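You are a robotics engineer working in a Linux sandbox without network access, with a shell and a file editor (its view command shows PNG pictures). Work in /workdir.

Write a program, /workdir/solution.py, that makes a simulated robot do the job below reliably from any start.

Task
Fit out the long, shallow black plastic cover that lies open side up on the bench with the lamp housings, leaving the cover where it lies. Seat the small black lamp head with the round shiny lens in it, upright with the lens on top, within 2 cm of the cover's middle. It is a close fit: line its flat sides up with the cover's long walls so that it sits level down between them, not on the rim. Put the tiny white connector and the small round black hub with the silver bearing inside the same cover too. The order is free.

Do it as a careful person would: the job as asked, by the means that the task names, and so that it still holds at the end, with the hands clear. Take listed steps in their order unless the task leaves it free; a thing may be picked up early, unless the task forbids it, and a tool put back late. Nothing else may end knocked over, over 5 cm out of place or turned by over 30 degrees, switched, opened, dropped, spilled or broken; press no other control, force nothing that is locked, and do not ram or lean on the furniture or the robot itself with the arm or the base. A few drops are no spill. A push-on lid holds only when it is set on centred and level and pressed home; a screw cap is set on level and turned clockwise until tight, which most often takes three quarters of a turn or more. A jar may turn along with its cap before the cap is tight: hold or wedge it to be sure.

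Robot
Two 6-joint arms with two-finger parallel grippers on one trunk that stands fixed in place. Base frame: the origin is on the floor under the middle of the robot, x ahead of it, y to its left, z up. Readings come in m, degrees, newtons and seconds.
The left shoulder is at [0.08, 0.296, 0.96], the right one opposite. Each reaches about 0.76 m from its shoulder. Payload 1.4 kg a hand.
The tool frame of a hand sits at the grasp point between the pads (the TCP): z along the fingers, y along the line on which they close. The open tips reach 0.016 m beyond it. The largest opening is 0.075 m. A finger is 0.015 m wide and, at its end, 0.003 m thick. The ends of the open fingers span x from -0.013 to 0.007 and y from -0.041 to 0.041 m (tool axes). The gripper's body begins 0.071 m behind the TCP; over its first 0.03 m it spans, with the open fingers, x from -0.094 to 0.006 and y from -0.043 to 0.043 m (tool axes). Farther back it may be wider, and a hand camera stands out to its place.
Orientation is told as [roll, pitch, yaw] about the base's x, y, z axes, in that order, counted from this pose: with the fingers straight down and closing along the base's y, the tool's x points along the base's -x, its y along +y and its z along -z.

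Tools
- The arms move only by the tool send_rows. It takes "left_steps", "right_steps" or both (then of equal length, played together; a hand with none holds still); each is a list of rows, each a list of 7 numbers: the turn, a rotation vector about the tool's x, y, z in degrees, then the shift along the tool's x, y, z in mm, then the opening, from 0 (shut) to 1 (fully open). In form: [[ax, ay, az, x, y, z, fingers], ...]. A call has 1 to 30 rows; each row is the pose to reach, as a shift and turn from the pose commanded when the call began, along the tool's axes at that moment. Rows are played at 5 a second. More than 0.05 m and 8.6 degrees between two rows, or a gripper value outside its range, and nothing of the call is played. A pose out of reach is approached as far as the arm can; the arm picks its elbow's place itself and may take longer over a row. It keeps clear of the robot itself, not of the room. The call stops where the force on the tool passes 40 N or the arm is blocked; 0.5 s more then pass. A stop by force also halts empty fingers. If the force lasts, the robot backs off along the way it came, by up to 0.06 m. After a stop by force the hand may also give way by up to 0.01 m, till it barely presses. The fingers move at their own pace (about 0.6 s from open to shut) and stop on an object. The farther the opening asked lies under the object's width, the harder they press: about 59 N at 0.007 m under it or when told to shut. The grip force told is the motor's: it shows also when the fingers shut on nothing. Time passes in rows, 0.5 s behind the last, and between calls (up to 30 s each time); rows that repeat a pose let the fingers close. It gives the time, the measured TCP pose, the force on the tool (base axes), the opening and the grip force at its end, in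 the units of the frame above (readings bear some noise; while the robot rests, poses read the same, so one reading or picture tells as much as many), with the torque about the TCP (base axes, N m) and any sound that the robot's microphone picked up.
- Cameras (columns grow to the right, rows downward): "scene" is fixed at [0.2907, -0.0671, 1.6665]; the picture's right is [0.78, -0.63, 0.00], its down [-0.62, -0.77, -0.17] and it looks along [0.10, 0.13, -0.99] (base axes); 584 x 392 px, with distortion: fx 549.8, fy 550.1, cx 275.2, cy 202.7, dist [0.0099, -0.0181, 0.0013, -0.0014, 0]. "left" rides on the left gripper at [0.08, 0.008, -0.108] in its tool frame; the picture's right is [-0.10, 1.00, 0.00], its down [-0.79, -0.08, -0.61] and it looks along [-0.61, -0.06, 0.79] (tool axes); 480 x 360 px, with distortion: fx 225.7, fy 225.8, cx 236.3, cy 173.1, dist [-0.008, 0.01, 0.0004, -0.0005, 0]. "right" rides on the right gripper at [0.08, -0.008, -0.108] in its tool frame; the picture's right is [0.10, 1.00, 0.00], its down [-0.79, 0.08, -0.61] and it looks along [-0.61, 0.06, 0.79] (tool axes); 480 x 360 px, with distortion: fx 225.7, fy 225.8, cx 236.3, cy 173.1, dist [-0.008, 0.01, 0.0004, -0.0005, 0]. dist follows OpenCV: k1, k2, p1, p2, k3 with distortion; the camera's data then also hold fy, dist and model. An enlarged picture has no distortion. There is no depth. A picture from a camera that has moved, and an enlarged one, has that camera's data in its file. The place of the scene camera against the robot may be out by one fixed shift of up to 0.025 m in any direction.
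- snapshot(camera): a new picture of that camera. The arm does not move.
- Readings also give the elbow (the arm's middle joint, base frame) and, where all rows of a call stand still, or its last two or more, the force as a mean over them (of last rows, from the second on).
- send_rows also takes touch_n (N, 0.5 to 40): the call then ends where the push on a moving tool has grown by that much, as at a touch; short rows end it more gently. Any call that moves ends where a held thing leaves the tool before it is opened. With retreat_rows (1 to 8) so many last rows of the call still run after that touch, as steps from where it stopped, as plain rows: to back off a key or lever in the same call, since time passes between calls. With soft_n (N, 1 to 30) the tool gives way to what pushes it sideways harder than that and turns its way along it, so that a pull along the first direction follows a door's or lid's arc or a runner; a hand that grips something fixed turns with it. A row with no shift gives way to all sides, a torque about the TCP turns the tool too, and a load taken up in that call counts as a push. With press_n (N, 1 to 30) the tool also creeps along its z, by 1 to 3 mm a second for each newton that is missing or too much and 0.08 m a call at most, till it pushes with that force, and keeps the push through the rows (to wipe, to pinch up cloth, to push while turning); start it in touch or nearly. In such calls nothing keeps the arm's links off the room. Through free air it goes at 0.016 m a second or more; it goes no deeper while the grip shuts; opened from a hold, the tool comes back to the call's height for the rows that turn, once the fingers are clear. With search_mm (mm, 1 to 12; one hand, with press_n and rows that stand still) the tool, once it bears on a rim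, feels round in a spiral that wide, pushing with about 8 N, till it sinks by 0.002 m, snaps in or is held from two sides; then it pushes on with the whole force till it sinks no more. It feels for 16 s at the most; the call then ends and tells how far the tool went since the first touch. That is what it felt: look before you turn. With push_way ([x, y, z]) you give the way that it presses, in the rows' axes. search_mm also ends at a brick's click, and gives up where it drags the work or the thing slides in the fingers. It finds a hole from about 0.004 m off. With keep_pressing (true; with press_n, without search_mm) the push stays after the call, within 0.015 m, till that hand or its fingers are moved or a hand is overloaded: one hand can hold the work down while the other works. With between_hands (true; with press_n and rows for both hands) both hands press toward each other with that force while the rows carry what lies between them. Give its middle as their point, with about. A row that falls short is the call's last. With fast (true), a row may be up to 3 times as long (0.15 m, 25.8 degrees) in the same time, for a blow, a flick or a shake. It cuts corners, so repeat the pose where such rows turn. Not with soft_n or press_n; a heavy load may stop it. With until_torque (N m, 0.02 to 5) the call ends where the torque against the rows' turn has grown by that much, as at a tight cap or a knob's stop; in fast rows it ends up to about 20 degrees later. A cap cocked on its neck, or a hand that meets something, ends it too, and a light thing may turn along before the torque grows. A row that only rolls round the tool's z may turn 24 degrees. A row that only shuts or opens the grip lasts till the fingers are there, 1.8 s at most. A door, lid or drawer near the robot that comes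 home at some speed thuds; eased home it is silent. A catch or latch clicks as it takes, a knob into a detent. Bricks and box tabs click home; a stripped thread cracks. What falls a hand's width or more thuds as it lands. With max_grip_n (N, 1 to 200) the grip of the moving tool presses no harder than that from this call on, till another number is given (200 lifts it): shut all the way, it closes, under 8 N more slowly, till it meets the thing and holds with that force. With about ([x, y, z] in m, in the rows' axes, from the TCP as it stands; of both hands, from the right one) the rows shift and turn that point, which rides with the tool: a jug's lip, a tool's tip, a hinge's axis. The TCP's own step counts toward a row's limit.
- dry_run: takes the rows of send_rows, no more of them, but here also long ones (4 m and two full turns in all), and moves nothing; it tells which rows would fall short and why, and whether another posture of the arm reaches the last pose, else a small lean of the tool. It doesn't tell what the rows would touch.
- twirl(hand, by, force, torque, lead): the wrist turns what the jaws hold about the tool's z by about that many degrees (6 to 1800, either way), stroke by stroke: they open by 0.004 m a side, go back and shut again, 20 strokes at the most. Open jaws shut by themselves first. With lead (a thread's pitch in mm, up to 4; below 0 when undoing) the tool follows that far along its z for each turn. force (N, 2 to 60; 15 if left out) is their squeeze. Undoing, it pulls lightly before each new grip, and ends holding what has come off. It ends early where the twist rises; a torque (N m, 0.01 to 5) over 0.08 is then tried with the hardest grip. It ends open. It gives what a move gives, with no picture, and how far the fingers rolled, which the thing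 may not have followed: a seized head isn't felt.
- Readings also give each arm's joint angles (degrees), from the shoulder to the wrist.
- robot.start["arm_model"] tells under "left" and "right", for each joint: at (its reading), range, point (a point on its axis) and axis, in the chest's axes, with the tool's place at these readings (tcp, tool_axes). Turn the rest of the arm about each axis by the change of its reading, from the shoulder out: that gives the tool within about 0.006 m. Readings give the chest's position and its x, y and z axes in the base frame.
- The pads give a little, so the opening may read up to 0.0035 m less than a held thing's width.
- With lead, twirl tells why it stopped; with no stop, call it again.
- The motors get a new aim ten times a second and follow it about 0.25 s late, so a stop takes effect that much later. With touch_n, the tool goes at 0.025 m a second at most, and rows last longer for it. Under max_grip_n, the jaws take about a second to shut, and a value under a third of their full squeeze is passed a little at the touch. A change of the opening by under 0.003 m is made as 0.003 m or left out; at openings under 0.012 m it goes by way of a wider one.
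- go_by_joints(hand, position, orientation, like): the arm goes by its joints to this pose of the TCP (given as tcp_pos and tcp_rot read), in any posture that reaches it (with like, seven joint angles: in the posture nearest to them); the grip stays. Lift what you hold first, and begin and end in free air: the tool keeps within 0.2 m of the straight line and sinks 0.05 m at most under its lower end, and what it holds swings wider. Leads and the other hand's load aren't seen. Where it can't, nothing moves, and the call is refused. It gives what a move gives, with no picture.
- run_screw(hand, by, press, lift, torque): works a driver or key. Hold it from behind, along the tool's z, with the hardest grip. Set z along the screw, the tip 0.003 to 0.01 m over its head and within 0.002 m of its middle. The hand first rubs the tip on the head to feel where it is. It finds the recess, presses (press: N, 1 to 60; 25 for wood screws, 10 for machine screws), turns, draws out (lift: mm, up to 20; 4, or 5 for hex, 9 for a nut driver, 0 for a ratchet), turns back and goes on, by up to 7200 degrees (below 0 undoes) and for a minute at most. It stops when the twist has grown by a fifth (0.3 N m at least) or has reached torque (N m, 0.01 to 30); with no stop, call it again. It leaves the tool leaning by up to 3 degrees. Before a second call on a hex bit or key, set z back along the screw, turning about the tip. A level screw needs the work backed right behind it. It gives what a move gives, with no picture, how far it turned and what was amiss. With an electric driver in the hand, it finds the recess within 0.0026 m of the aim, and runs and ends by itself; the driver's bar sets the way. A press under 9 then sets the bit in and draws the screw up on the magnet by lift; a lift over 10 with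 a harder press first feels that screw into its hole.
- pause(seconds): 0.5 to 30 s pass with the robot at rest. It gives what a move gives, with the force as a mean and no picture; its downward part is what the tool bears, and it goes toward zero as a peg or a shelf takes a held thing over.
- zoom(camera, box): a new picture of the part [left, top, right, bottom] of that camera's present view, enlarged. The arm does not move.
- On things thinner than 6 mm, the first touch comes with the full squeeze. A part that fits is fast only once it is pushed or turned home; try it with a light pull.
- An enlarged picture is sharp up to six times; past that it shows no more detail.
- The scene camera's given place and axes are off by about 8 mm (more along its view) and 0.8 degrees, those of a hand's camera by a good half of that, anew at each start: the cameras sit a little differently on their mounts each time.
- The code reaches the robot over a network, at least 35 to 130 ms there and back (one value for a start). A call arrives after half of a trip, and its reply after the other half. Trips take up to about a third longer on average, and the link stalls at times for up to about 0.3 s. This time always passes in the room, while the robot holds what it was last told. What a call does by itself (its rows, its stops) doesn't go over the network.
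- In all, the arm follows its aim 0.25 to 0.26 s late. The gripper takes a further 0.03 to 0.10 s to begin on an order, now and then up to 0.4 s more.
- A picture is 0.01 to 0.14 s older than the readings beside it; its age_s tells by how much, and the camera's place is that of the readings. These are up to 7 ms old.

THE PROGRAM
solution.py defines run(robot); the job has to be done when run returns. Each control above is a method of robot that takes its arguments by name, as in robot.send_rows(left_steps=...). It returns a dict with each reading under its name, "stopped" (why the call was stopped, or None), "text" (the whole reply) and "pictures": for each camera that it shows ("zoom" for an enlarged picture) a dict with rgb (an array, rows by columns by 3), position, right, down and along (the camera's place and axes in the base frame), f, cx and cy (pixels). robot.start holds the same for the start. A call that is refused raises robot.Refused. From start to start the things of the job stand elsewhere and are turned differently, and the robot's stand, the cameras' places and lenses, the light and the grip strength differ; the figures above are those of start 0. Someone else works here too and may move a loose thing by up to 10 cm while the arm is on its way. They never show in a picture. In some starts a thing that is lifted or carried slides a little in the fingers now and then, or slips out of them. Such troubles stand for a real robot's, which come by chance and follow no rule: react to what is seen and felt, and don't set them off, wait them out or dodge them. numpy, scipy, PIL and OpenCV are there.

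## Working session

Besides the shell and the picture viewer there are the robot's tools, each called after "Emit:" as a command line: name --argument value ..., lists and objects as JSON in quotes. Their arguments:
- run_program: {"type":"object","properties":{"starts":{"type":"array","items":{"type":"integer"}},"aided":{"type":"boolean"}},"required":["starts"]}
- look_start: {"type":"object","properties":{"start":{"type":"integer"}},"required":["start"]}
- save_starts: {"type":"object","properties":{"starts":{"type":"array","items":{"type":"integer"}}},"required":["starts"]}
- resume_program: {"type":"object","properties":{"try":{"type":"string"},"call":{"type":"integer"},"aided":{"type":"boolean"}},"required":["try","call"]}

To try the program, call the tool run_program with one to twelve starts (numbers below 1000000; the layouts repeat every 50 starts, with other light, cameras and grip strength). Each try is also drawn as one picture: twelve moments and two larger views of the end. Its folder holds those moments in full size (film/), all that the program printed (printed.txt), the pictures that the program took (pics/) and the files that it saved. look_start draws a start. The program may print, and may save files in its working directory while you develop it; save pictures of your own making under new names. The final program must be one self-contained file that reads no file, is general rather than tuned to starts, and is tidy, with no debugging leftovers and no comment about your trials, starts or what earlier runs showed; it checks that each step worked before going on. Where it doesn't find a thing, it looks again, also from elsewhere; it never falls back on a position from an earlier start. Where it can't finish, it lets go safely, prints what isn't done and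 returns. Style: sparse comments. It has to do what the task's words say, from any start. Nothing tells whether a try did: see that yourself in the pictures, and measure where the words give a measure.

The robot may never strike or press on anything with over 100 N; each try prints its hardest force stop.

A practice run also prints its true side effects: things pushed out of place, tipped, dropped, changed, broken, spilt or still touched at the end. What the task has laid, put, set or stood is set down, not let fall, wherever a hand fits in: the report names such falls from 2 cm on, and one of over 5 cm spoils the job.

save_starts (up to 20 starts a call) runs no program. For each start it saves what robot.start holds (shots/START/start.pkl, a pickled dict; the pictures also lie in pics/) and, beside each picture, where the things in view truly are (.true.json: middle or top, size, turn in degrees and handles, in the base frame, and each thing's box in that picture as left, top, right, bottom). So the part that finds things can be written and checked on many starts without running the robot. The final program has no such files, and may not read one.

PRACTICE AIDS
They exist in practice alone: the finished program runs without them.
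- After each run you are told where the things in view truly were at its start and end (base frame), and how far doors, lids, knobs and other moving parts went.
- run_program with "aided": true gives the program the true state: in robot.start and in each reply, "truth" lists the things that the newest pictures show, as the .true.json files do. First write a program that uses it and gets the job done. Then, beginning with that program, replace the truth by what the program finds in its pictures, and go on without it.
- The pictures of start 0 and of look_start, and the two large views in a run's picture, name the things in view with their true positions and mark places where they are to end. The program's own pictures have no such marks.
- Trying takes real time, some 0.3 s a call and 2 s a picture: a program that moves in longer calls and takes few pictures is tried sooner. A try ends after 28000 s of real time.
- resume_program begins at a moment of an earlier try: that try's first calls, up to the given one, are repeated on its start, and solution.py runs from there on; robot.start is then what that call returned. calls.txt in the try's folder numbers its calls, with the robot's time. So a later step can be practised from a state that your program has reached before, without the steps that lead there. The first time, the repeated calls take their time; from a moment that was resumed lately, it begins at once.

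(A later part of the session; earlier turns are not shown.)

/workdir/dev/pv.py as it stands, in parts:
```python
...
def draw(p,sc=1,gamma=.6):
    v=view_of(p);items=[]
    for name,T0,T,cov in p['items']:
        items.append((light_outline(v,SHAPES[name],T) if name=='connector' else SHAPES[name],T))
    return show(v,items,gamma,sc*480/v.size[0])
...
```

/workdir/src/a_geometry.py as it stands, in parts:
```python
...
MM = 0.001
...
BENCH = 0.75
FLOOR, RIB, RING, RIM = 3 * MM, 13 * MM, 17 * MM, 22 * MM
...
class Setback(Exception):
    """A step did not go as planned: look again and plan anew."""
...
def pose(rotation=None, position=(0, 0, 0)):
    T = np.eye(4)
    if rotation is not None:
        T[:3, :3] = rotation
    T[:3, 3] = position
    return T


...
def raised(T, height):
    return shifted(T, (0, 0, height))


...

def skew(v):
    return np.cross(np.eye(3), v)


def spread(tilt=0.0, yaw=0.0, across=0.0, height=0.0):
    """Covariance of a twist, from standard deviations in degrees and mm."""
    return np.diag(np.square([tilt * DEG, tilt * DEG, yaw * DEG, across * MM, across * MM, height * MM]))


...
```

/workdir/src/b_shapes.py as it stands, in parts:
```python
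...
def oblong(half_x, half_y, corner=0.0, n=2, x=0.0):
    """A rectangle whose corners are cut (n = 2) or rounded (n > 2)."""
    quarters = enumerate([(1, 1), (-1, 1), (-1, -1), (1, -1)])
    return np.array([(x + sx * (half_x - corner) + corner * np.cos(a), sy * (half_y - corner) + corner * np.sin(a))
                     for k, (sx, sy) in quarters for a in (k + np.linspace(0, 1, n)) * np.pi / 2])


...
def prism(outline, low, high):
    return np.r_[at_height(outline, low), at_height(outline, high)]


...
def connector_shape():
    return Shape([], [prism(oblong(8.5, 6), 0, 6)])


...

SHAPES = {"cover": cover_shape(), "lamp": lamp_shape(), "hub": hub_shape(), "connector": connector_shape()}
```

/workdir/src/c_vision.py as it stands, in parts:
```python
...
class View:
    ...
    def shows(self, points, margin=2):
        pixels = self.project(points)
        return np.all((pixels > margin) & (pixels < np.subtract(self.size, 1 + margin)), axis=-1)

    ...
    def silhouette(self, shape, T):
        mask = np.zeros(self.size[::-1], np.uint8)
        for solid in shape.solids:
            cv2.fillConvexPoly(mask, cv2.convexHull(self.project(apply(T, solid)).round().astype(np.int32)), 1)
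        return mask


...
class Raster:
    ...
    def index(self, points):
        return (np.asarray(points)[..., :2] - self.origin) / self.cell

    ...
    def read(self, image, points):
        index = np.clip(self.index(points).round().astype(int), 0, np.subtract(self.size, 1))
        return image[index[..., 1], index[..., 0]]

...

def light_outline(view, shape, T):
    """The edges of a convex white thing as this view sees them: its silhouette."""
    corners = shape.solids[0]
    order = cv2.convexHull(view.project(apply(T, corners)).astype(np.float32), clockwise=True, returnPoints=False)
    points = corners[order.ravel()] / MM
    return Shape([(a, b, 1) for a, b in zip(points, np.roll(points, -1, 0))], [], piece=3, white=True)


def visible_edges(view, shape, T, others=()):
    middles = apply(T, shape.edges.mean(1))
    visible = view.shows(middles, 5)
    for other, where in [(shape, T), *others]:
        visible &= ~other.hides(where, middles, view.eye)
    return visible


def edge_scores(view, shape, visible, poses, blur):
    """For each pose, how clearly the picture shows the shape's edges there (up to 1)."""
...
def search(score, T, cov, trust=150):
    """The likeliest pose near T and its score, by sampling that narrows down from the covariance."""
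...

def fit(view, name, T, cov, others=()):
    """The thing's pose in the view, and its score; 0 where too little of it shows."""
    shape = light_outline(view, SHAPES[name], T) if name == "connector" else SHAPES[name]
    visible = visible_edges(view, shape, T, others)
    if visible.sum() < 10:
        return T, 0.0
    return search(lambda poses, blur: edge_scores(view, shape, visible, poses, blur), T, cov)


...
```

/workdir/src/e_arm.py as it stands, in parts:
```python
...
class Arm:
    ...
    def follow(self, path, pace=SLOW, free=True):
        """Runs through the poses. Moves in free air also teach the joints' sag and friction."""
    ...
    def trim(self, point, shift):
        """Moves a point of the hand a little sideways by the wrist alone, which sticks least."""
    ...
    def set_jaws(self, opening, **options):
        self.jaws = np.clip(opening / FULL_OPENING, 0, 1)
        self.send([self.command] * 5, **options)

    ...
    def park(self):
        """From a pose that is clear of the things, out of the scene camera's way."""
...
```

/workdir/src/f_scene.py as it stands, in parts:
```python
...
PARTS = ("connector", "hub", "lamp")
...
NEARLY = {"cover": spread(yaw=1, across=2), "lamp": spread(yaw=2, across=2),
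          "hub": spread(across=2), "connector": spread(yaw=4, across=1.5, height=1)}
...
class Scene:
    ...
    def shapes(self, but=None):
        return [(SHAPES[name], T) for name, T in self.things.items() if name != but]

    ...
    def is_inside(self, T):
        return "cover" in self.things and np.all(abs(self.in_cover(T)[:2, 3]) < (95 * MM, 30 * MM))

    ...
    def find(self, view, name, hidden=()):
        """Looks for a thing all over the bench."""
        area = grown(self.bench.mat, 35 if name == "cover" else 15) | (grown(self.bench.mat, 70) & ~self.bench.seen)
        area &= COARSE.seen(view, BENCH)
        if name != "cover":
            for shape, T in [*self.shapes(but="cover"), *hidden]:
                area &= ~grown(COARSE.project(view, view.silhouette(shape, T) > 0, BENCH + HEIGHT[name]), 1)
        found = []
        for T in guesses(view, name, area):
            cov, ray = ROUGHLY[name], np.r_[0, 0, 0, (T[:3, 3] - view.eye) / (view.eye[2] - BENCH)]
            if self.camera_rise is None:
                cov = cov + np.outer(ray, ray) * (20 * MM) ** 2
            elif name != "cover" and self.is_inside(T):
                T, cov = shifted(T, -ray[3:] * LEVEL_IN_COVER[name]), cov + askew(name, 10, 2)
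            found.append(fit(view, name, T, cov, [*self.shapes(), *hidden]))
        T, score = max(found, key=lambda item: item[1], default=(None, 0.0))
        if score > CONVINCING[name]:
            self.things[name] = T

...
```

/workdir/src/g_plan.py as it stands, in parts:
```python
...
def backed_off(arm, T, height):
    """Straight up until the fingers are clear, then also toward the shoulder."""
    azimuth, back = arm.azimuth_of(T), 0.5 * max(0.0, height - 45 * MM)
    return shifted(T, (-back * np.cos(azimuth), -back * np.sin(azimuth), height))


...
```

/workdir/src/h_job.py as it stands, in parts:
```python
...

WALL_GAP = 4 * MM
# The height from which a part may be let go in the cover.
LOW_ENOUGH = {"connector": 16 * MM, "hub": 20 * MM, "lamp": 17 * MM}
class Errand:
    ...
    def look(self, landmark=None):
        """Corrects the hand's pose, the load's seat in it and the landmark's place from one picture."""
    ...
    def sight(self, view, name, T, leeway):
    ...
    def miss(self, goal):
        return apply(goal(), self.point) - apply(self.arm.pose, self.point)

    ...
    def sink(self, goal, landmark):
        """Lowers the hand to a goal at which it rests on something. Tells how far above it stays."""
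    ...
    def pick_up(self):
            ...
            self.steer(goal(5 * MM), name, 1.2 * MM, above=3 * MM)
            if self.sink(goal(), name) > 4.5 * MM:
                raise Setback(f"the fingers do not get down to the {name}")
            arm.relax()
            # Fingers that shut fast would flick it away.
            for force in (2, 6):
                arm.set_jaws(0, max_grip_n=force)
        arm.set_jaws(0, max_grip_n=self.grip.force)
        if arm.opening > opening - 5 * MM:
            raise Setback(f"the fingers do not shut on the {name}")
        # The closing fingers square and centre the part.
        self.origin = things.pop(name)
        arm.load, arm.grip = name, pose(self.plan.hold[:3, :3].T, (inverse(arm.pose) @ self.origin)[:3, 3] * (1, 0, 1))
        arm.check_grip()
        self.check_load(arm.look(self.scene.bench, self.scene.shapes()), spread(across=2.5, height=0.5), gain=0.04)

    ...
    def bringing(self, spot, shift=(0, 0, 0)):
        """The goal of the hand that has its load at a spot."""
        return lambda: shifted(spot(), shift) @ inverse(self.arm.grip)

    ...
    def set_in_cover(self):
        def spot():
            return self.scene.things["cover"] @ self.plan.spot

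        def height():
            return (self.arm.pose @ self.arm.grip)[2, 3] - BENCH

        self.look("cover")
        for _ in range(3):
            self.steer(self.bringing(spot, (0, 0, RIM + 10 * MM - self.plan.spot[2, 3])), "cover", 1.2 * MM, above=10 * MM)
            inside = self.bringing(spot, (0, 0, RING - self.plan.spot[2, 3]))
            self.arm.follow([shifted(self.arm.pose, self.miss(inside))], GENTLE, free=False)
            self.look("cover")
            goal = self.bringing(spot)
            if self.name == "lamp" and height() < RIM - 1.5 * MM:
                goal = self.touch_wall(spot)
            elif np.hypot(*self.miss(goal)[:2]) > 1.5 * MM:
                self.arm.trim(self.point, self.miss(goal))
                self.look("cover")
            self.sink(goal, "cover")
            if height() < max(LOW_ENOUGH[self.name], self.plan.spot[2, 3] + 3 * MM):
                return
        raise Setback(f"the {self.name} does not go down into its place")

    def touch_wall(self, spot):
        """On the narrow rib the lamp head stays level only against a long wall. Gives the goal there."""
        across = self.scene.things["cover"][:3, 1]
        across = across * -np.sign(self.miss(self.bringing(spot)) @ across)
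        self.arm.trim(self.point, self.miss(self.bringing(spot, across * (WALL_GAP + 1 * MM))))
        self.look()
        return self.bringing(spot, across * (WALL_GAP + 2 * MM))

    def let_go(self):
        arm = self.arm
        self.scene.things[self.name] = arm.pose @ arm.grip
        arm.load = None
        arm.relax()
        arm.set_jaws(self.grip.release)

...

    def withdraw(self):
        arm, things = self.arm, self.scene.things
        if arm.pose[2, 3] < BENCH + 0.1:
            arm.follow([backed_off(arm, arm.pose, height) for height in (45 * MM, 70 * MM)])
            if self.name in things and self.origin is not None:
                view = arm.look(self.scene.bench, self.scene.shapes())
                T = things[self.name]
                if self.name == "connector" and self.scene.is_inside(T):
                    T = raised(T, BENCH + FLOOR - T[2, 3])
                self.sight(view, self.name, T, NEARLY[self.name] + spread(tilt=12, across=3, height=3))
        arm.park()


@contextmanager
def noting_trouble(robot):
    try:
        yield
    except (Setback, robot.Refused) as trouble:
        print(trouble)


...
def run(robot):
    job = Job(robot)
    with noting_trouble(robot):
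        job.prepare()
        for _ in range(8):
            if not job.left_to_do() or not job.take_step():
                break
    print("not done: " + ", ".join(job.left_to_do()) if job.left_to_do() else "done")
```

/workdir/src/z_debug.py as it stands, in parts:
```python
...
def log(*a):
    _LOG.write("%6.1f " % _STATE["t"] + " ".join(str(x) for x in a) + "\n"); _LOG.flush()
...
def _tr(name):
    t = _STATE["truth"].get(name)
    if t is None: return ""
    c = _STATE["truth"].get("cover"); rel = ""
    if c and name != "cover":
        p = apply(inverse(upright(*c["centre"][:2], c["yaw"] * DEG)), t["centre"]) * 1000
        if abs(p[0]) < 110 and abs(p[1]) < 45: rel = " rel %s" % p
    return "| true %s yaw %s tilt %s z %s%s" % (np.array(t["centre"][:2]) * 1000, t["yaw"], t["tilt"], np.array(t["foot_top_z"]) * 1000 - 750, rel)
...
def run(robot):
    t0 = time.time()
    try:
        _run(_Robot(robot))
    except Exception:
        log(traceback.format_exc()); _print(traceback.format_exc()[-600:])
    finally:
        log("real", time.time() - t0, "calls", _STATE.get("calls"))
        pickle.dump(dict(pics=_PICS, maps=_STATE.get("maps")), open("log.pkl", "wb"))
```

```bash
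cd /workdir; for r in 011_start8 011_start18 011_start1; do echo == $r; grep -n "LETGO lamp" runs/$r/log.txt | head -2 | cut -d: -f1 | while read n; do sed -n "$((n-32)),$((n+4))p" runs/$r/log.txt | grep -v "locate True\|fit #.* cover\|grip" | sed 's/  */ /g; s/\[ /[/g; s/ \]/]/g' | cut -c1-200; echo; done; grep "PLAN lamp" runs/$r/log.txt | head -1; done
```

```text
== 011_start8
 199.5 trim [1. 1.3 -2.7]
 199.5 fit #78 lamp 0.70 [536.9 -71.3 36.] r[-0.3 0.1 24.5] moved [-0. 0.5 0.] | true [537. -78.] yaw -157.0 tilt 0 z [36. 92.] rel [11.7 -0.8 64.]
 199.5 fit #79 lamp 0.73 [537.8 -70.9 35.4] r[-0.3 0.1 24.5] moved [0.9 0.9 -0.6] | true [537. -78.] yaw -157.0 tilt 0 z [36. 92.] rel [11.7 -0.8 64.]
 201.1 trim [-0.3 2. -4.]
 201.1 fit #81 lamp 0.71 [537.2 -70.1 36.1] r[0.3 -0.1 24.7] moved [0.3 0.4 -0.2] | true [537. -77.] yaw -156.0 tilt 1 z [36. 93.] rel [12.1 0.1 64.]
 201.1 fit #82 lamp 0.72 [537.6 -69.9 36.] r[0.3 -0.1 24.7] moved [0.6 0.5 -0.4] | true [537. -77.] yaw -156.0 tilt 1 z [36. 93.] rel [12.1 0.1 64.]
 203.3 move #194 r [531.7 -72.3 59.6] r[0.4 -30.1 24.6] miss [-1. 0.2 -0.3] [-0.1 0.2 0.1] open 55.8 F [-0.4, -1.0, 0.3]
 203.3 fit #84 lamp 0.70 [536.3 -69.7 16.] r[0.5 0.2 24.9] moved [0.1 0.3 -0.1] | true [537. -77.] yaw -156.0 tilt 1 z [17. 74.] rel [12.1 0.1 45.]
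 203.3 fit #85 lamp 0.71 [536.6 -69.5 15.8] r[0.5 0.2 24.9] moved [0.4 0.5 -0.3] | true [537. -77.] yaw -156.0 tilt 1 z [17. 74.] rel [12.1 0.1 45.]
 205.0 trim [-1.9 4.1 -3.1]
 205.0 fit #86 lamp 0.70 [535.9 -66.6 14.8] r[1.3 0.1 25.3] moved [0.4 0.3 -0.2] | true [536. -74.] yaw -156.0 tilt 2 z [15. 73.] rel [12.4 3.2 44.]
 205.0 fit #87 lamp 0.71 [536.4 -66. 14.6] r[1.3 0.1 25.3] moved [0.8 0.8 -0.5] | true [536. -74.] yaw -156.0 tilt 2 z [15. 73.] rel [12.4 3.2 44.]
 206.6 move #200 r [529.5 -68.2 54.1] r[1.5 -29.9 24.6] miss [0.1 -1.5 0.7] [-0.1 0.1 0.1] open 55.8 F [-1.4, -0.5, 1.5]
 206.6 fit #89 lamp 0.66 [534.6 -67.1 12.7] r[1.3 0.1 25.1] moved [-0.5 0.4 0.] | true [535. -75.] yaw -156.0 tilt 2 z [12. 70.] rel [11.1 2.7 41.]
 206.6 fit #90 lamp 0.71 [536.5 -66.3 11.7] r[1.3 0.1 25.1] moved [1.4 1.2 -1.] | true [535. -75.] yaw -156.0 tilt 2 z [12. 70.] rel [11.1 2.7 41.]
 206.6 sink short -0.3
 209.0 jaws 0.068 0.0677 0.0
 209.0 LETGO lamp [11.7 2.8 12.7] r[1.3 0.1 -0.2] | true [534. -72.] yaw -156.0 tilt 7 z [10. 72.] rel [11.4 5.9 41.]
 211.0 move #204 r [520.8 -75.3 125.7] r[1.4 -30.3 24.4] miss [4.8 1.7 7.] [0.5 -1.3 -0.1] open 67.7 F [9.0, 3.1, -0.1]
 211.0 fit #91 lamp 0.76 [533.9 -69.9 9.2] r[-7.7 3.4 23.7] moved [-1.3 -2.4 -3.5] | true [534. -72.] yaw -156.0 tilt 7 z [10. 72.] rel [11.4 5.9 41.]
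 217.5 move #207 r [272.1 -512.1 270.] r[-0. -25. -45.] miss [1.7 0.1 -1.8] [-0.3 0.1 -0.1] open 67.7 F [-1.2, 2.7, -1.4]

 332.4 fit #145 lamp 0.69 [530.6 -72.5 35.] r[-0.3 0.3 24.2] moved [-0.2 0.3 -0.1] | true [530. -80.] yaw -158.0 tilt 1 z [37. 93.] rel [4.1 -0.7 65.]
 332.4 fit #147 lamp 0.70 [530.5 -72.8 34.5] r[-0.3 0.5 24.1] moved [-0.1 0.3 -0.1] | true [530. -80.] yaw -158.0 tilt 1 z [37. 93.] rel [4.1 -0.7 65.]
 332.4 fit #148 lamp 0.70 [530.5 -72.8 34.5] r[-0.3 0.5 24.1] moved [-0.1 0.3 -0.1] | true [530. -80.] yaw -158.0 tilt 1 z [37. 93.] rel [4.1 -0.7 65.]
 334.5 trim [1.8 2. -2.5]
 334.5 fit #150 lamp 0.69 [531.3 -71.5 35.1] r[-0. 0.2 24.1] moved [-0. 0.3 -0.1] | true [530. -79.] yaw -158.0 tilt 1 z [37. 94.] rel [4.5 0.2 65.]
 334.5 fit #151 lamp 0.70 [531.7 -70.9 34.6] r[-0. 0.2 24.1] moved [0.4 0.9 -0.6] | true [530. -79.] yaw -158.0 tilt 1 z [37. 94.] rel [4.5 0.2 65.]
 336.6 move #357 r [528.8 -72.9 59.9] r[-0. -24.8 24.1] miss [-0.5 0.4 0.2] [0.1 0.3 0.1] open 55.8 F [-0.1, 0.1, 0.6]
 336.6 fit #153 lamp 0.66 [531.2 -70.5 18.3] r[0.3 0.2 24.2] moved [-0.4 0. -0.1] | true [530. -78.] yaw -158.0 tilt 0 z [19. 76.] rel [4.9 1.1 48.]
 336.6 fit #154 lamp 0.67 [530.7 -70.6 18.6] r[0.3 0.2 24.2] moved [-0.9 -0.1 0.2] | true [530. -78.] yaw -158.0 tilt 0 z [19. 76.] rel [4.9 1.1 48.]
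 338.1 trim [-1.8 3.4 -5.4]
 338.1 fit #155 lamp 0.67 [530.3 -67.6 17.] r[1.1 0.3 24.5] moved [-0.2 0.3 0.1] | true [530. -76.] yaw -157.0 tilt 1 z [18. 75.] rel [5.7 2.9 47.]
 338.1 fit #156 lamp 0.65 [530.4 -67.9 16.7] r[1.1 0.3 24.5] moved [-0.1 0. -0.1] | true [530. -76.] yaw -157.0 tilt 1 z [18. 75.] rel [5.7 2.9 47.]
 339.9 move #363 r [526.7 -68.4 54.4] r[1.2 -24.7 24.] miss [-0.6 -0.7 -0.2] [-0.2 0.2 -0.] open 55.8 F [-2.5, -1.0, 1.0]
 339.9 fit #158 lamp 0.66 [529.1 -68.1 11.9] r[1.1 0.5 24.3] moved [-0.2 0.3 0.] | true [529. -77.] yaw -158.0 tilt 1 z [13. 70.] rel [4.4 2.4 41.]
 339.9 fit #159 lamp 0.67 [528.3 -68.3 12.4] r[1.1 0.5 24.3] moved [-0.9 0.1 0.6] | true [529. -77.] yaw -158.0 tilt 1 z [13. 70.] rel [4.4 2.4 41.]
 339.9 sink short -1.2
 342.4 jaws 0.068 0.0677 0.1
 342.4 LETGO lamp [4.9 4.1 11.8] r[1.1 0.5 0.2] | true [528. -74.] yaw -156.0 tilt 7 z [9. 72.] rel [4.7 5.6 41.]
 344.3 move #367 r [517. -74.8 123.8] r[1.2 -25.1 23.8] miss [3. 1.1 4.6] [0.4 -0.7 -0.3] open 67.7 F [3.7, 1.0, -0.4]
 344.3 fit #160 lamp 0.75 [530. -69.1 12.5] r[-6.5 -1.3 23.9] moved [0.7 -0.7 0.6] | true [528. -74.] yaw -156.0 tilt 7 z [9. 72.] rel [4.7 5.6 41.]
 350.8 move #370 r [272.1 -512.1 270.] r[-0. -25. -45.] miss [2.2 -3.1 -0.4] [-0.3 0.1 -0.3] open 67.7 F [-1.8, 4.1, -4.1]

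 164.8 PLAN lamp right cost 1.4 [371.7  42.8  42.9] r[ -0.  -30.   35.7] cover [10.3  0.  13. ] height 0.038 via [0.5 0. ]
== 011_start18
 213.8 trim [-1.9 -0.9 -5.2]
 213.8 fit #89 lamp 0.69 [533.7 -118.1 37.2] r[0.5 0.3 15.] moved [0.2 0.2 -0.3] | true [526. -113.] yaw -165.0 tilt 1 z [36. 93.] rel [11.2 -0.7 64.]
 213.8 fit #90 lamp 0.68 [535.4 -117.9 35.8] r[0.5 0.3 15.] moved [1.8 0.4 -1.7] | true [526. -113.] yaw -165.0 tilt 1 z [36. 93.] rel [11.2 -0.7 64.]
 215.6 trim [1.1 -2.5 -5.5]
 215.6 fit #92 lamp 0.64 [535.2 -121.5 36.5] r[-0.3 0.3 14.6] moved [0.2 -0.3 -0.6] | true [527. -116.] yaw -165.0 tilt 1 z [36. 93.] rel [11.4 -3.9 64.]
 215.6 fit #93 lamp 0.69 [537. -120.9 35.3] r[-0.3 0.3 14.6] moved [1.9 0.3 -1.9] | true [527. -116.] yaw -165.0 tilt 1 z [36. 93.] rel [11.4 -3.9 64.]
 218.1 move #204 r [529.5 -121.1 61.] r[-0.3 -24.7 14.8] miss [-0.4 1.2 1.5] [-0.1 -0. 0.2] open 55.6 F [0.6, -0.7, 1.3]
 218.1 fit #95 lamp 0.67 [534.9 -122.8 17.9] r[-0.7 0.4 14.5] moved [-0. 0.1 -0.8] | true [527. -116.] yaw -166.0 tilt 1 z [18. 75.] rel [11.4 -3.9 46.]
 218.1 fit #96 lamp 0.67 [535.7 -123. 17.3] r[-0.7 0.4 14.5] moved [0.8 -0.1 -1.3] | true [527. -116.] yaw -166.0 tilt 1 z [18. 75.] rel [11.4 -3.9 46.]
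 220.0 trim [0.8 -1. -5.6]
 220.0 fit #97 lamp 0.66 [535.1 -123.1 17.8] r[-0.7 0.4 14.4] moved [0.2 0.1 -0.9] | true [527. -116.] yaw -166.0 tilt 1 z [18. 75.] rel [11.4 -3.9 46.]
 220.0 fit #98 lamp 0.66 [536.4 -123.2 16.9] r[-0.7 0.4 14.4] moved [1.4 -0. -1.8] | true [527. -116.] yaw -166.0 tilt 1 z [18. 75.] rel [11.4 -3.9 46.]
 221.8 move #210 r [531.3 -124.8 55.5] r[-0.7 -24.6 14.7] miss [-0.4 0.8 2.2] [-0. 0. 0.1] open 55.6 F [-1.5, -0.9, 1.5]
 221.8 fit #100 lamp 0.65 [535.1 -122.6 12.3] r[-0.7 0.4 14.6] moved [0.1 0.1 -0.9] | true [527. -116.] yaw -165.0 tilt 1 z [13. 70.] rel [11.4 -3.9 41.]
 221.8 fit #101 lamp 0.63 [535.5 -123. 11.7] r[-0.7 0.4 14.6] moved [0.5 -0.3 -1.4] | true [527. -116.] yaw -165.0 tilt 1 z [13. 70.] rel [11.4 -3.9 41.]
 221.8 sink short 0.2
 224.4 jaws 0.068 0.0676 0.0
 224.4 LETGO lamp [9.8 -3.6 13.2] r[-0.7 0.4 0.3] | true [528. -117.] yaw -166.0 tilt 3 z [11. 70.] rel [12.1 -5.1 41.]
 226.4 move #214 r [519.1 -127. 127.2] r[-0.8 -24.7 15.] miss [4.7 1.7 4.2] [0.4 -1.1 0.] open 67.6 F [5.2, 1.8, -0.3]
 226.4 fit #102 lamp 0.80 [536.8 -122.2 13.7] r[2.7 -1.7 14.7] moved [1.9 0.5 0.5] | true [528. -117.] yaw -166.0 tilt 3 z [11. 70.] rel [12.1 -5.1 41.]
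 232.8 move #217 r [272.1 -512.1 270.] r[-0. -25. -45.] miss [0.3 0.9 0.5] [-0.2 0.2 0.2] open 67.6 F [-0.4, 1.4, -1.3]

 172.2 PLAN lamp right cost 1.5 [314.6  43.1  43. ] r[ -0.  -25.   22.3] cover [10.1 -0.  13. ] height 0.038 via [ 0.5 -0. ]
== 011_start1
 316.7 trim [-1.1 -1.4 -3.8]
 316.7 fit #164 lamp 0.67 [591.8 -94.8 34.9] r[-0.4 0.1 21.9] moved [0. 0.1 -0.1] | true [577. -77.] yaw -68.0 tilt 0 z [32. 89.] rel [9.1 -1.5 60.]
 316.7 fit #165 lamp 0.69 [592.5 -94.7 34.6] r[-0.4 0.1 21.9] moved [0.7 0.2 -0.4] | true [577. -77.] yaw -68.0 tilt 0 z [32. 89.] rel [9.1 -1.5 60.]
 318.4 trim [1.8 0.6 -3.]
 318.4 fit #167 lamp 0.67 [593.1 -94.8 35.3] r[-0.4 -0.1 21.8] moved [0.4 0.1 -0.2] | true [578. -77.] yaw -69.0 tilt 0 z [33. 89.] rel [10. -1.9 61.]
 318.4 fit #168 lamp 0.69 [593.5 -94.7 35.] r[-0.4 -0.1 21.8] moved [0.9 0.2 -0.5] | true [578. -77.] yaw -69.0 tilt 0 z [33. 89.] rel [10. -1.9 61.]
 320.6 move #332 r [586. -97. 60.5] r[-0.5 -35.1 22.1] miss [-1.1 -0.4 -0.1] [-0.1 0.1 0.] open 55.5 F [2.1, 0.9, 0.2]
 320.6 fit #170 lamp 0.65 [592.5 -95.6 16.1] r[-0.4 0. 21.8] moved [0.1 -0. -0.2] | true [577. -78.] yaw -68.0 tilt 0 z [15. 71.] rel [8.7 -2.4 43.]
 320.6 fit #171 lamp 0.65 [592.8 -95.6 15.9] r[-0.4 0. 21.8] moved [0.3 0.1 -0.3] | true [577. -78.] yaw -68.0 tilt 0 z [15. 71.] rel [8.7 -2.4 43.]
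 322.1 trim [2.7 -2.6 -3.3]
 322.1 fit #172 lamp 0.66 [593.6 -97. 14.1] r[-0.7 -0.1 21.5] moved [0.1 0.1 -0.1] | true [578. -79.] yaw -69.0 tilt 1 z [13. 70.] rel [9.3 -3.7 42.]
 322.1 fit #173 lamp 0.67 [593.9 -96.9 13.9] r[-0.7 -0.1 21.5] moved [0.4 0.3 -0.3] | true [578. -79.] yaw -69.0 tilt 1 z [13. 70.] rel [9.3 -3.7 42.]
 323.6 move #338 r [588.2 -101.4 55.] r[-0.9 -35.1 22.] miss [-1.3 1.2 2.3] [0.2 0.1 0.1] open 55.5 F [-5.1, -1.8, 0.8]
 323.6 fit #175 lamp 0.66 [594. -96.5 13.5] r[-0.6 -0.2 21.7] moved [0.1 0.1 -0.2] | true [579. -79.] yaw -69.0 tilt 1 z [13. 70.] rel [10.2 -4.1 41.]
 323.6 fit #176 lamp 0.66 [594.3 -96.5 13.4] r[-0.6 -0.2 21.7] moved [0.3 0.2 -0.2] | true [579. -79.] yaw -69.0 tilt 1 z [13. 70.] rel [10.2 -4.1 41.]
 323.6 sink short 0.7
 326.0 jaws 0.068 0.0675 0.1
 326.0 LETGO lamp [9.2 -3.2 13.7] r[-0.6 -0.2 -0.1] | true [579. -80.] yaw -68.0 tilt 3 z [11. 70.] rel [9.8 -5. 41.]
 328.0 move #342 r [577.1 -103.7 128.1] r[-0.8 -35.7 22.1] miss [4.9 1.2 8.7] [0.7 -1.7 0.2] open 67.5 F [4.4, 2.2, 0.1]
 328.0 fit #177 lamp 0.80 [593. -98.1 14.2] r[2.7 1.2 21.] moved [-1. -1.4 0.5] | true [579. -80.] yaw -68.0 tilt 3 z [11. 70.] rel [9.8 -5. 41.]
 334.7 move #345 r [272.1 -512.1 270.] r[-0. -25. -45.] miss [1.1 -1.5 0.3] [-0.5 -0.3 -0.1] open 67.5 F [-1.2, 1.1, -3.0]

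 281.6 PLAN lamp right cost 1.6 [386.1 -30.6  42.5] r[  0.  -35.   42.1] cover [ 9.4  0.  13. ] height 0.038 via [ 0.6 -0. ]
```

```bash
cd /workdir; python - <<'EOF'
def sub(path, a, b, n=1):
    s=open(path).read(); assert s.count(a)>=1, (path,a); open(path,'w').write(s.replace(a,b,n))
# connector may lie on its side
sub('src/c_vision.py','''def light_outline(view, shape, T):
    """The edges of a convex white thing as this view sees them: its silhouette."""
    corners = shape.solids[0]
''','''def light_outline(view, corners, T):
    """The edges of a convex white thing as this view sees them: its silhouette."""
''')
sub('src/c_vision.py','''def fit(view, name, T, cov, others=()):
    """The thing's pose in the view, and its score; 0 where too little of it shows."""
    shape = light_outline(view, SHAPES[name], T) if name == "connector" else SHAPES[name]
    visible = visible_edges(view, shape, T, others)
    if visible.sum() < 10:
        return T, 0.0
    return search(lambda poses, blur: edge_scores(view, shape, visible, poses, blur), T, cov)
''','''def match(view, shape, T, cov, others):
    visible = visible_edges(view, shape, T, others)
    if visible.sum() < 10:
        return T, 0.0
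    return search(lambda poses, blur: edge_scores(view, shape, visible, poses, blur), T, cov)


def fit(view, name, T, cov, others=()):
    """The thing's pose in the view, and its score; 0 where too little of it shows."""
    if name != "connector":
        return match(view, SHAPES[name], T, cov, others)
    flat = match(view, light_outline(view, SHAPES[name].solids[0], T), T, cov, others)
    if flat[1] > 0.6:
        return flat
    T, score = match(view, light_outline(view, CONNECTOR_ON_SIDE, T), T, cov, others)
    return max(flat, (T, score - 0.05), key=second)
''')
sub('src/b_shapes.py','''"connector": connector_shape()}
''','''"connector": connector_shape()}
CONNECTOR_ON_SIDE = prism(oblong(8.5, 3), 0, 12) * MM
''')
sub('src/a_geometry.py','''def skew(v):''','''def second(pair):
    return pair[1]


def skew(v):''')
sub('src/f_scene.py','key=lambda item: item[1]','key=second')
s=open('src/h_job.py').read()
i=s.index('            goal = self.bringing(spot)\n'); j=s.index('    def let_go')
s=s[:i]+'''            goal = self.bringing(spot)
            if self.name == "lamp" and height() < RIM - 1.5 * MM:
                # On the narrow rib the lamp head stays level only against a long wall.
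                across = self.scene.things["cover"][:3, 1]
                goal = self.bringing(spot, across * -np.sign(self.miss(goal) @ across) * TO_WALL)
            self.adjust(goal)
            self.sink(goal, "cover")
            if height() < max(LOW_ENOUGH[self.name], self.plan.spot[2, 3] + 3 * MM):
                if self.name == "lamp":
                    self.adjust(goal)
                return
        raise Setback(f"the {self.name} does not go down into its place")

    def adjust(self, goal):
        if np.hypot(*self.miss(goal)[:2]) > 1.5 * MM:
            self.arm.trim(self.point, self.miss(goal))
            self.look("cover")

'''+s[j:]
s=s.replace("WALL_GAP = 4 * MM","TO_WALL = 7 * MM")
s=s.replace('''        if arm.opening > opening - 5 * MM:
''','''        if arm.opening > opening - 5 * MM:
            arm.set_jaws(opening)
''')
s=s.replace('''    def withdraw(self):
        arm, things = self.arm, self.scene.things
        if arm.pose[2, 3] < BENCH + 0.1:
            arm.follow([backed_off(arm, arm.pose, height) for height in (45 * MM, 70 * MM)])
            if self.name in things and self.origin is not None:
                view = arm.look(self.scene.bench, self.scene.shapes())
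                T = things[self.name]
                if self.name == "connector" and self.scene.is_inside(T):
                    T = raised(T, BENCH + FLOOR - T[2, 3])
                self.sight(view, self.name, T, NEARLY[self.name] + spread(tilt=12, across=3, height=3))
        arm.park()
''','''    def withdraw(self):
        arm, things = self.arm, self.scene.things
        for _ in range(3):
            with noting_trouble(arm.robot):
                if arm.pose[2, 3] < BENCH + 0.1:
                    arm.follow([backed_off(arm, arm.pose, height) for height in (45 * MM, 70 * MM)])
                    if self.name in things and self.origin is not None:
                        view = arm.look(self.scene.bench, self.scene.shapes())
                        T = things[self.name]
                        if self.name == "connector" and self.scene.is_inside(T):
                            T = raised(T, BENCH + FLOOR - T[2, 3])
                        self.sight(view, self.name, T, NEARLY[self.name] + spread(tilt=12, across=3, height=3))
                return arm.park()
''')
s=s.replace("range(8):\n            if not job","range(12):\n            if not job")
open('src/h_job.py','w').write(s)
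sub('dev/pv.py',"light_outline(v,SHAPES[name],T)","light_outline(v,SHAPES[name].solids[0],T)")
sub('src/z_debug.py','''        log("real"''','''        for n in ("cover",) + PARTS: log("END", n, _tr(n))
        log("real"''')
EOF
./build.sh; cat dev/lib.py | head -40
cat > dev/sm.sh <<'EOF'
#!/bin/bash
# summary of runs: sm.sh 016
for d in /workdir/runs/$1_start*; do echo "== $(basename $d)"; grep -h "PLAN\|PRINT\|LETGO\|STOPPED\|SOUND\|END\|real\|Error" $d/log.txt | sed 's/  */ /g; s/\[ /[/g; s/ \]/]/g; s/connector/con/' | awk '/PLAN/{print $1,$2,$3,$4,$6,$10,$11,$12,$13,$14,$15,$16,$18; next} /END cover/{next} {print}' | sed 's/| true \[[^]]*\]//' | cut -c1-150; done
EOF
chmod +x dev/sm.sh
```

```text
1556 solution.py
import glob,sys,pickle,time
sys.path.append('/workdir')
exec(''.join(open(f).read() for f in sorted(glob.glob('/workdir/src/[a-y]_*.py'))),globals())
from truth import truth
from mont import mont
np.set_printoptions(suppress=True,precision=2,linewidth=160)
def scene_view(path):
    L=pickle.load(open(path,'rb'))
    return stitched(View.of(L[0]['pic']),[View.of(l['pic']) for l in L if l['tag']=='tile'],3)
def show(v,items=(),gamma=0.6,sc=1):
    im=(255*(np.clip(v.rgb[:,:,::-1],0,255)/255.)**gamma).astype(np.uint8).copy()
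    if sc!=1: im=cv2.resize(im,None,fx=sc,fy=sc,interpolation=cv2.INTER_CUBIC)
    for sh,T in items:
        if T is None or not len(sh.edges): continue
        for a,b in (v.project(apply(T,sh.edges[visible_edges(v,sh,T)]))+.5)*sc-.5:
            for t in (0,.5): cv2.circle(im,tuple(((a+(b-a)*t)*8).astype(int)),6,(0,0,255),-1,cv2.LINE_AA,3)
    return im
LOGS={0:'005',3:'005',5:'005',8:'006',11:'006'}
```

Emit:
run_program --starts '[8,3,0,13,29,31,2,4]' --aided true

```text
start 8: the program ran to its end; ended at 362 s after 373 calls; force stops 0; side effects: none; picture: runs/016_start8/film.png
truly, at the start (base frame, m): lamp head middle [0.344, -0.009, 0.778], turned -144.0 degrees; black yoke cover middle [0.527, -0.082, 0.761], turned 25.0 degrees; dropped connector middle [0.4, -0.048, 0.753], turned -13.0 degrees; red-dot spindle hub middle [0.446, 0.105, 0.761], turned 25.0 degrees; insulating tape middle [0.347, 0.148, 0.759], turned 45.0 degrees; red-dot hub bearing middle [0.446, 0.105, 0.775], slid to 0.0 (shut 0.0, open 0.007); black lamp housing middle [0.678, 0.131, 0.845], turned 31.0 degrees
truly, at the end (base frame, m): lamp head middle [0.54, -0.084, 0.791], turned -156.0 degrees; black yoke cover middle [0.528, -0.083, 0.761], turned 24.0 degrees; dropped connector middle [0.491, -0.119, 0.757], turned -52.0 degrees; red-dot spindle hub middle [0.484, -0.087, 0.77], turned 98.0 degrees; black lamp housing middle [0.595, 0.529, 0.845], turned 55.0 degrees; insulating tape middle [0.347, 0.148, 0.759], turned 45.0 degrees
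truly, parts that move: red-dot hub bearing slides from 0 (shut) to 7 (open) mm: 0 at the start, 0 to 0 on the way, 0 at the end
152 the cover is not where it was
220 the cover is not where it was
361 done

start 3: the program ran to its end; ended at 701 s after 837 calls; force stops 0; side effects: none; picture: runs/016_start3/film.png
truly, at the start (base frame, m): lamp head middle [0.354, 0.021, 0.778], turned -138.0 degrees; black yoke cover middle [0.518, -0.105, 0.761], turned -105.0 degrees; dropped connector middle [0.366, -0.102, 0.752], turned 163.0 degrees; red-dot spindle hub middle [0.468, 0.168, 0.761], turned 171.0 degrees; insulating tape middle [0.347, 0.148, 0.759], turned 45.0 degrees; red-dot hub bearing middle [0.468, 0.168, 0.775], slid to 0.0 (shut 0.0, open 0.007); black lamp housing middle [0.678, 0.131, 0.845], turned 31.0 degrees
truly, at the end (base frame, m): lamp head middle [0.502, -0.1, 0.79], turned -106.0 degrees; black yoke cover middle [0.51, -0.102, 0.761], turned -106.0 degrees; dropped connector middle [0.543, -0.062, 0.757], turned 163.0 degrees; red-dot spindle hub middle [0.51, -0.052, 0.77], turned -165.0 degrees
truly, parts that move: red-dot hub bearing slides from 0 (shut) to 7 (open) mm: 0 at the start, 0 to 0 on the way, 0 at the end
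284 the cover is not where it was
586 the cover is not where it was
630 the cover is not where it was
678 the cover is not where it was
700 not done: lamp

start 0: the program ran to its end; ended at 599 s after 597 calls; force stops 0; side effects: dropped connector on the floor; dropped connector was dropped, not set down; picture: runs/016_start0/film.png
truly, at the start (base frame, m): lamp head middle [0.399, 0.064, 0.778], turned -99.0 degrees; black yoke cover middle [0.616, 0.008, 0.761], turned 133.0 degrees; dropped connector middle [0.316, 0.04, 0.753], turned 118.0 degrees; red-dot spindle hub middle [0.489, 0.156, 0.761], turned 139.0 degrees; insulating tape middle [0.382, 0.184, 0.759], turned 45.0 degrees; red-dot hub bearing middle [0.489, 0.156, 0.775], slid to 0.0 (shut 0.0, open 0.007); black lamp housing middle [0.713, 0.167, 0.845], turned 31.0 degrees; black lamp housing middle [0.63, 0.564, 0.845], turned 55.0 degrees
truly, at the end (base frame, m): lamp head middle [0.612, 0.006, 0.791], turned -137.0 degrees; black yoke cover middle [0.616, 0.008, 0.761], turned 133.0 degrees; dropped connector middle [0.35, -0.053, 0.003], turned -3.0 degrees; red-dot spindle hub middle [0.639, -0.038, 0.77], turned 147.0 degrees; insulating tape middle [0.382, 0.184, 0.759], turned 45.0 degrees
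truly, parts that move: red-dot hub bearing slides from 0 (shut) to 7 (open) mm: 0 at the start, 0 to 0 on the way, 0 at the end
103 the connector is not in the hand
290 the lamp is not where it was
318 the lamp is not where it was
345 the lamp is not where it was
373 the lamp is not where it was
406 the lamp is not in the hand
433 the lamp is not where it was
511 the lamp does not go down into its place
598 done

start 13: the program ran to its end; ended at 395 s after 400 calls; force stops 0; side effects: none; picture: runs/016_start13/film.png
truly, at the start (base frame, m): lamp head middle [0.367, -0.011, 0.778], turned -103.0 degrees; black yoke cover middle [0.62, -0.115, 0.761], turned -128.0 degrees; dropped connector middle [0.552, 0.023, 0.753], turned -132.0 degrees; red-dot spindle hub middle [0.569, 0.218, 0.761], turned -113.0 degrees; insulating tape middle [0.417, 0.148, 0.759], turned 45.0 degrees; red-dot hub bearing middle [0.569, 0.218, 0.775], slid to 0.0 (shut 0.0, open 0.007)
truly, at the end (base frame, m): lamp head middle [0.609, -0.118, 0.791], turned -37.0 degrees; black yoke cover middle [0.619, -0.114, 0.761], turned -127.0 degrees; dropped connector middle [0.662, -0.084, 0.757], turned -165.0 degrees; red-dot spindle hub middle [0.569, 0.218, 0.761], turned -113.0 degrees; black lamp housing middle [0.665, 0.529, 0.845], turned 55.0 degrees
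truly, parts that move: red-dot hub bearing slides from 0 (shut) to 7 (open) mm: 0 at the start, 0 to 0 on the way, 0 at the end
327 the lamp is not in the hand
394 not done: hub

start 29: the program ran to its end; ended at 287 s after 289 calls; force stops 0; side effects: none; picture: runs/016_start29/film.png
truly, at the start (base frame, m): lamp head middle [0.51, 0.046, 0.778], turned -54.0 degrees; black yoke cover middle [0.583, -0.016, 0.761], turned -139.0 degrees; dropped connector middle [0.482, -0.017, 0.753], turned 101.0 degrees; red-dot spindle hub middle [0.512, 0.16, 0.761], turned 145.0 degrees; insulating tape middle [0.417, 0.148, 0.759], turned 45.0 degrees; red-dot hub bearing middle [0.512, 0.16, 0.775], slid to 0.0 (shut 0.0, open 0.007); black lamp housing middle [0.748, 0.131, 0.845], turned 31.0 degrees
truly, at the end (base frame, m): lamp head middle [0.583, -0.026, 0.791], turned -49.0 degrees; black yoke cover middle [0.584, -0.017, 0.761], turned -139.0 degrees; dropped connector middle [0.61, 0.027, 0.757], turned 139.0 degrees; red-dot spindle hub middle [0.624, 0.002, 0.771], turned 139.0 degrees; black lamp housing middle [0.665, 0.529, 0.845], turned 55.0 degrees
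truly, parts that move: red-dot hub bearing slides from 0 (shut) to 7 (open) mm: 0 at the start, 0 to 0 on the way, 0 at the end
286 done

start 31: the program ran to its end; ended at 814 s after 879 calls; force stops 0; side effects: none; picture: runs/016_start31/film.png
truly, at the start (base frame, m): lamp head middle [0.468, -0.061, 0.778], turned -145.0 degrees; black yoke cover middle [0.637, -0.009, 0.761], turned 173.0 degrees; dropped connector middle [0.426, -0.02, 0.753], turned 171.0 degrees; red-dot spindle hub middle [0.553, 0.143, 0.761], turned 76.0 degrees; insulating tape middle [0.417, 0.148, 0.759], turned 45.0 degrees; red-dot hub bearing middle [0.553, 0.143, 0.775], slid to 0.0 (shut 0.0, open 0.007)
truly, at the end (base frame, m): lamp head middle [0.634, -0.003, 0.791], turned -95.0 degrees; black yoke cover middle [0.638, -0.009, 0.761], turned 173.0 degrees; dropped connector middle [0.605, -0.022, 0.757], turned 129.0 degrees; red-dot spindle hub middle [0.681, -0.028, 0.77], turned -40.0 degrees
truly, parts that move: red-dot hub bearing slides from 0 (shut) to 7 (open) mm: 0 at the start, 0 to 0 on the way, 0 at the end
258 the cover is not where it was
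331 the cover is not where it was
453 the hub does not go down into its place
578 the hub does not go down into its place
643 the cover is not where it was
756 the left hand does not get to its place
813 done

start 2: the program ran to its end; ended at 568 s after 491 calls; force stops 0; side effects: none; picture: runs/016_start2/film.png
truly, at the start (base frame, m): lamp head middle [0.484, 0.062, 0.778], turned -147.0 degrees; black yoke cover middle [0.522, -0.102, 0.761], turned 82.0 degrees; dropped connector middle [0.326, 0.04, 0.753], turned 156.0 degrees; red-dot spindle hub middle [0.506, 0.175, 0.761], turned 112.0 degrees; insulating tape middle [0.347, 0.148, 0.759], turned 45.0 degrees; red-dot hub bearing middle [0.506, 0.175, 0.775], slid to 0.0 (shut 0.0, open 0.007); black lamp housing middle [0.678, 0.131, 0.845], turned 31.0 degrees
truly, at the end (base frame, m): lamp head middle [0.484, 0.062, 0.778], turned -147.0 degrees; black yoke cover middle [0.518, -0.106, 0.761], turned 90.0 degrees; dropped connector middle [0.498, -0.156, 0.757], turned 175.0 degrees; red-dot spindle hub middle [0.509, 0.178, 0.761], turned 110.0 degrees; black lamp housing middle [0.595, 0.529, 0.845], turned 55.0 degrees
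truly, parts that move: red-dot hub bearing slides from 0 (shut) to 7 (open) mm: 0 at the start, 0 to 0 on the way, 0 at the end
179 the cover is not where it was
239 the hub is not where it was
274 the hub is not where it was
309 the hub is not where it was
345 the hub is not where it was
380 the hub is not where it was
415 the hub is not where it was
449 the hub is not where it was
483 the hub is not where it was
516 the hub is not where it was
554 the hub is not where it was
567 not done: hub, lamp

start 4: the program ran to its end; ended at 781 s after 745 calls; force stops 0; side effects: dropped connector on the floor; dropped connector was dropped, not set down; picture: runs/016_start4/film.png
truly, at the start (base frame, m): lamp head middle [0.455, 0.007, 0.778], turned -143.0 degrees; black yoke cover middle [0.511, -0.134, 0.761], turned -145.0 degrees; dropped connector middle [0.425, -0.047, 0.753], turned 145.0 degrees; red-dot spindle hub middle [0.553, 0.22, 0.761], turned 45.0 degrees; insulating tape middle [0.347, 0.148, 0.759], turned 45.0 degrees; red-dot hub bearing middle [0.553, 0.22, 0.775], slid to 0.0 (shut 0.0, open 0.007); black lamp housing middle [0.678, 0.131, 0.845], turned 31.0 degrees
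truly, at the end (base frame, m): lamp head middle [0.502, -0.128, 0.791], turned -144.0 degrees; black yoke cover middle [0.509, -0.13, 0.761], turned -144.0 degrees; red-dot spindle hub middle [0.537, -0.091, 0.77], turned 44.0 degrees; black lamp housing middle [0.595, 0.529, 0.845], turned 55.0 degrees
truly, parts that move: red-dot hub bearing slides from 0 (shut) to 7 (open) mm: 0 at the start, 0 to 0 on the way, 0 at the end
781 not done: connector
```

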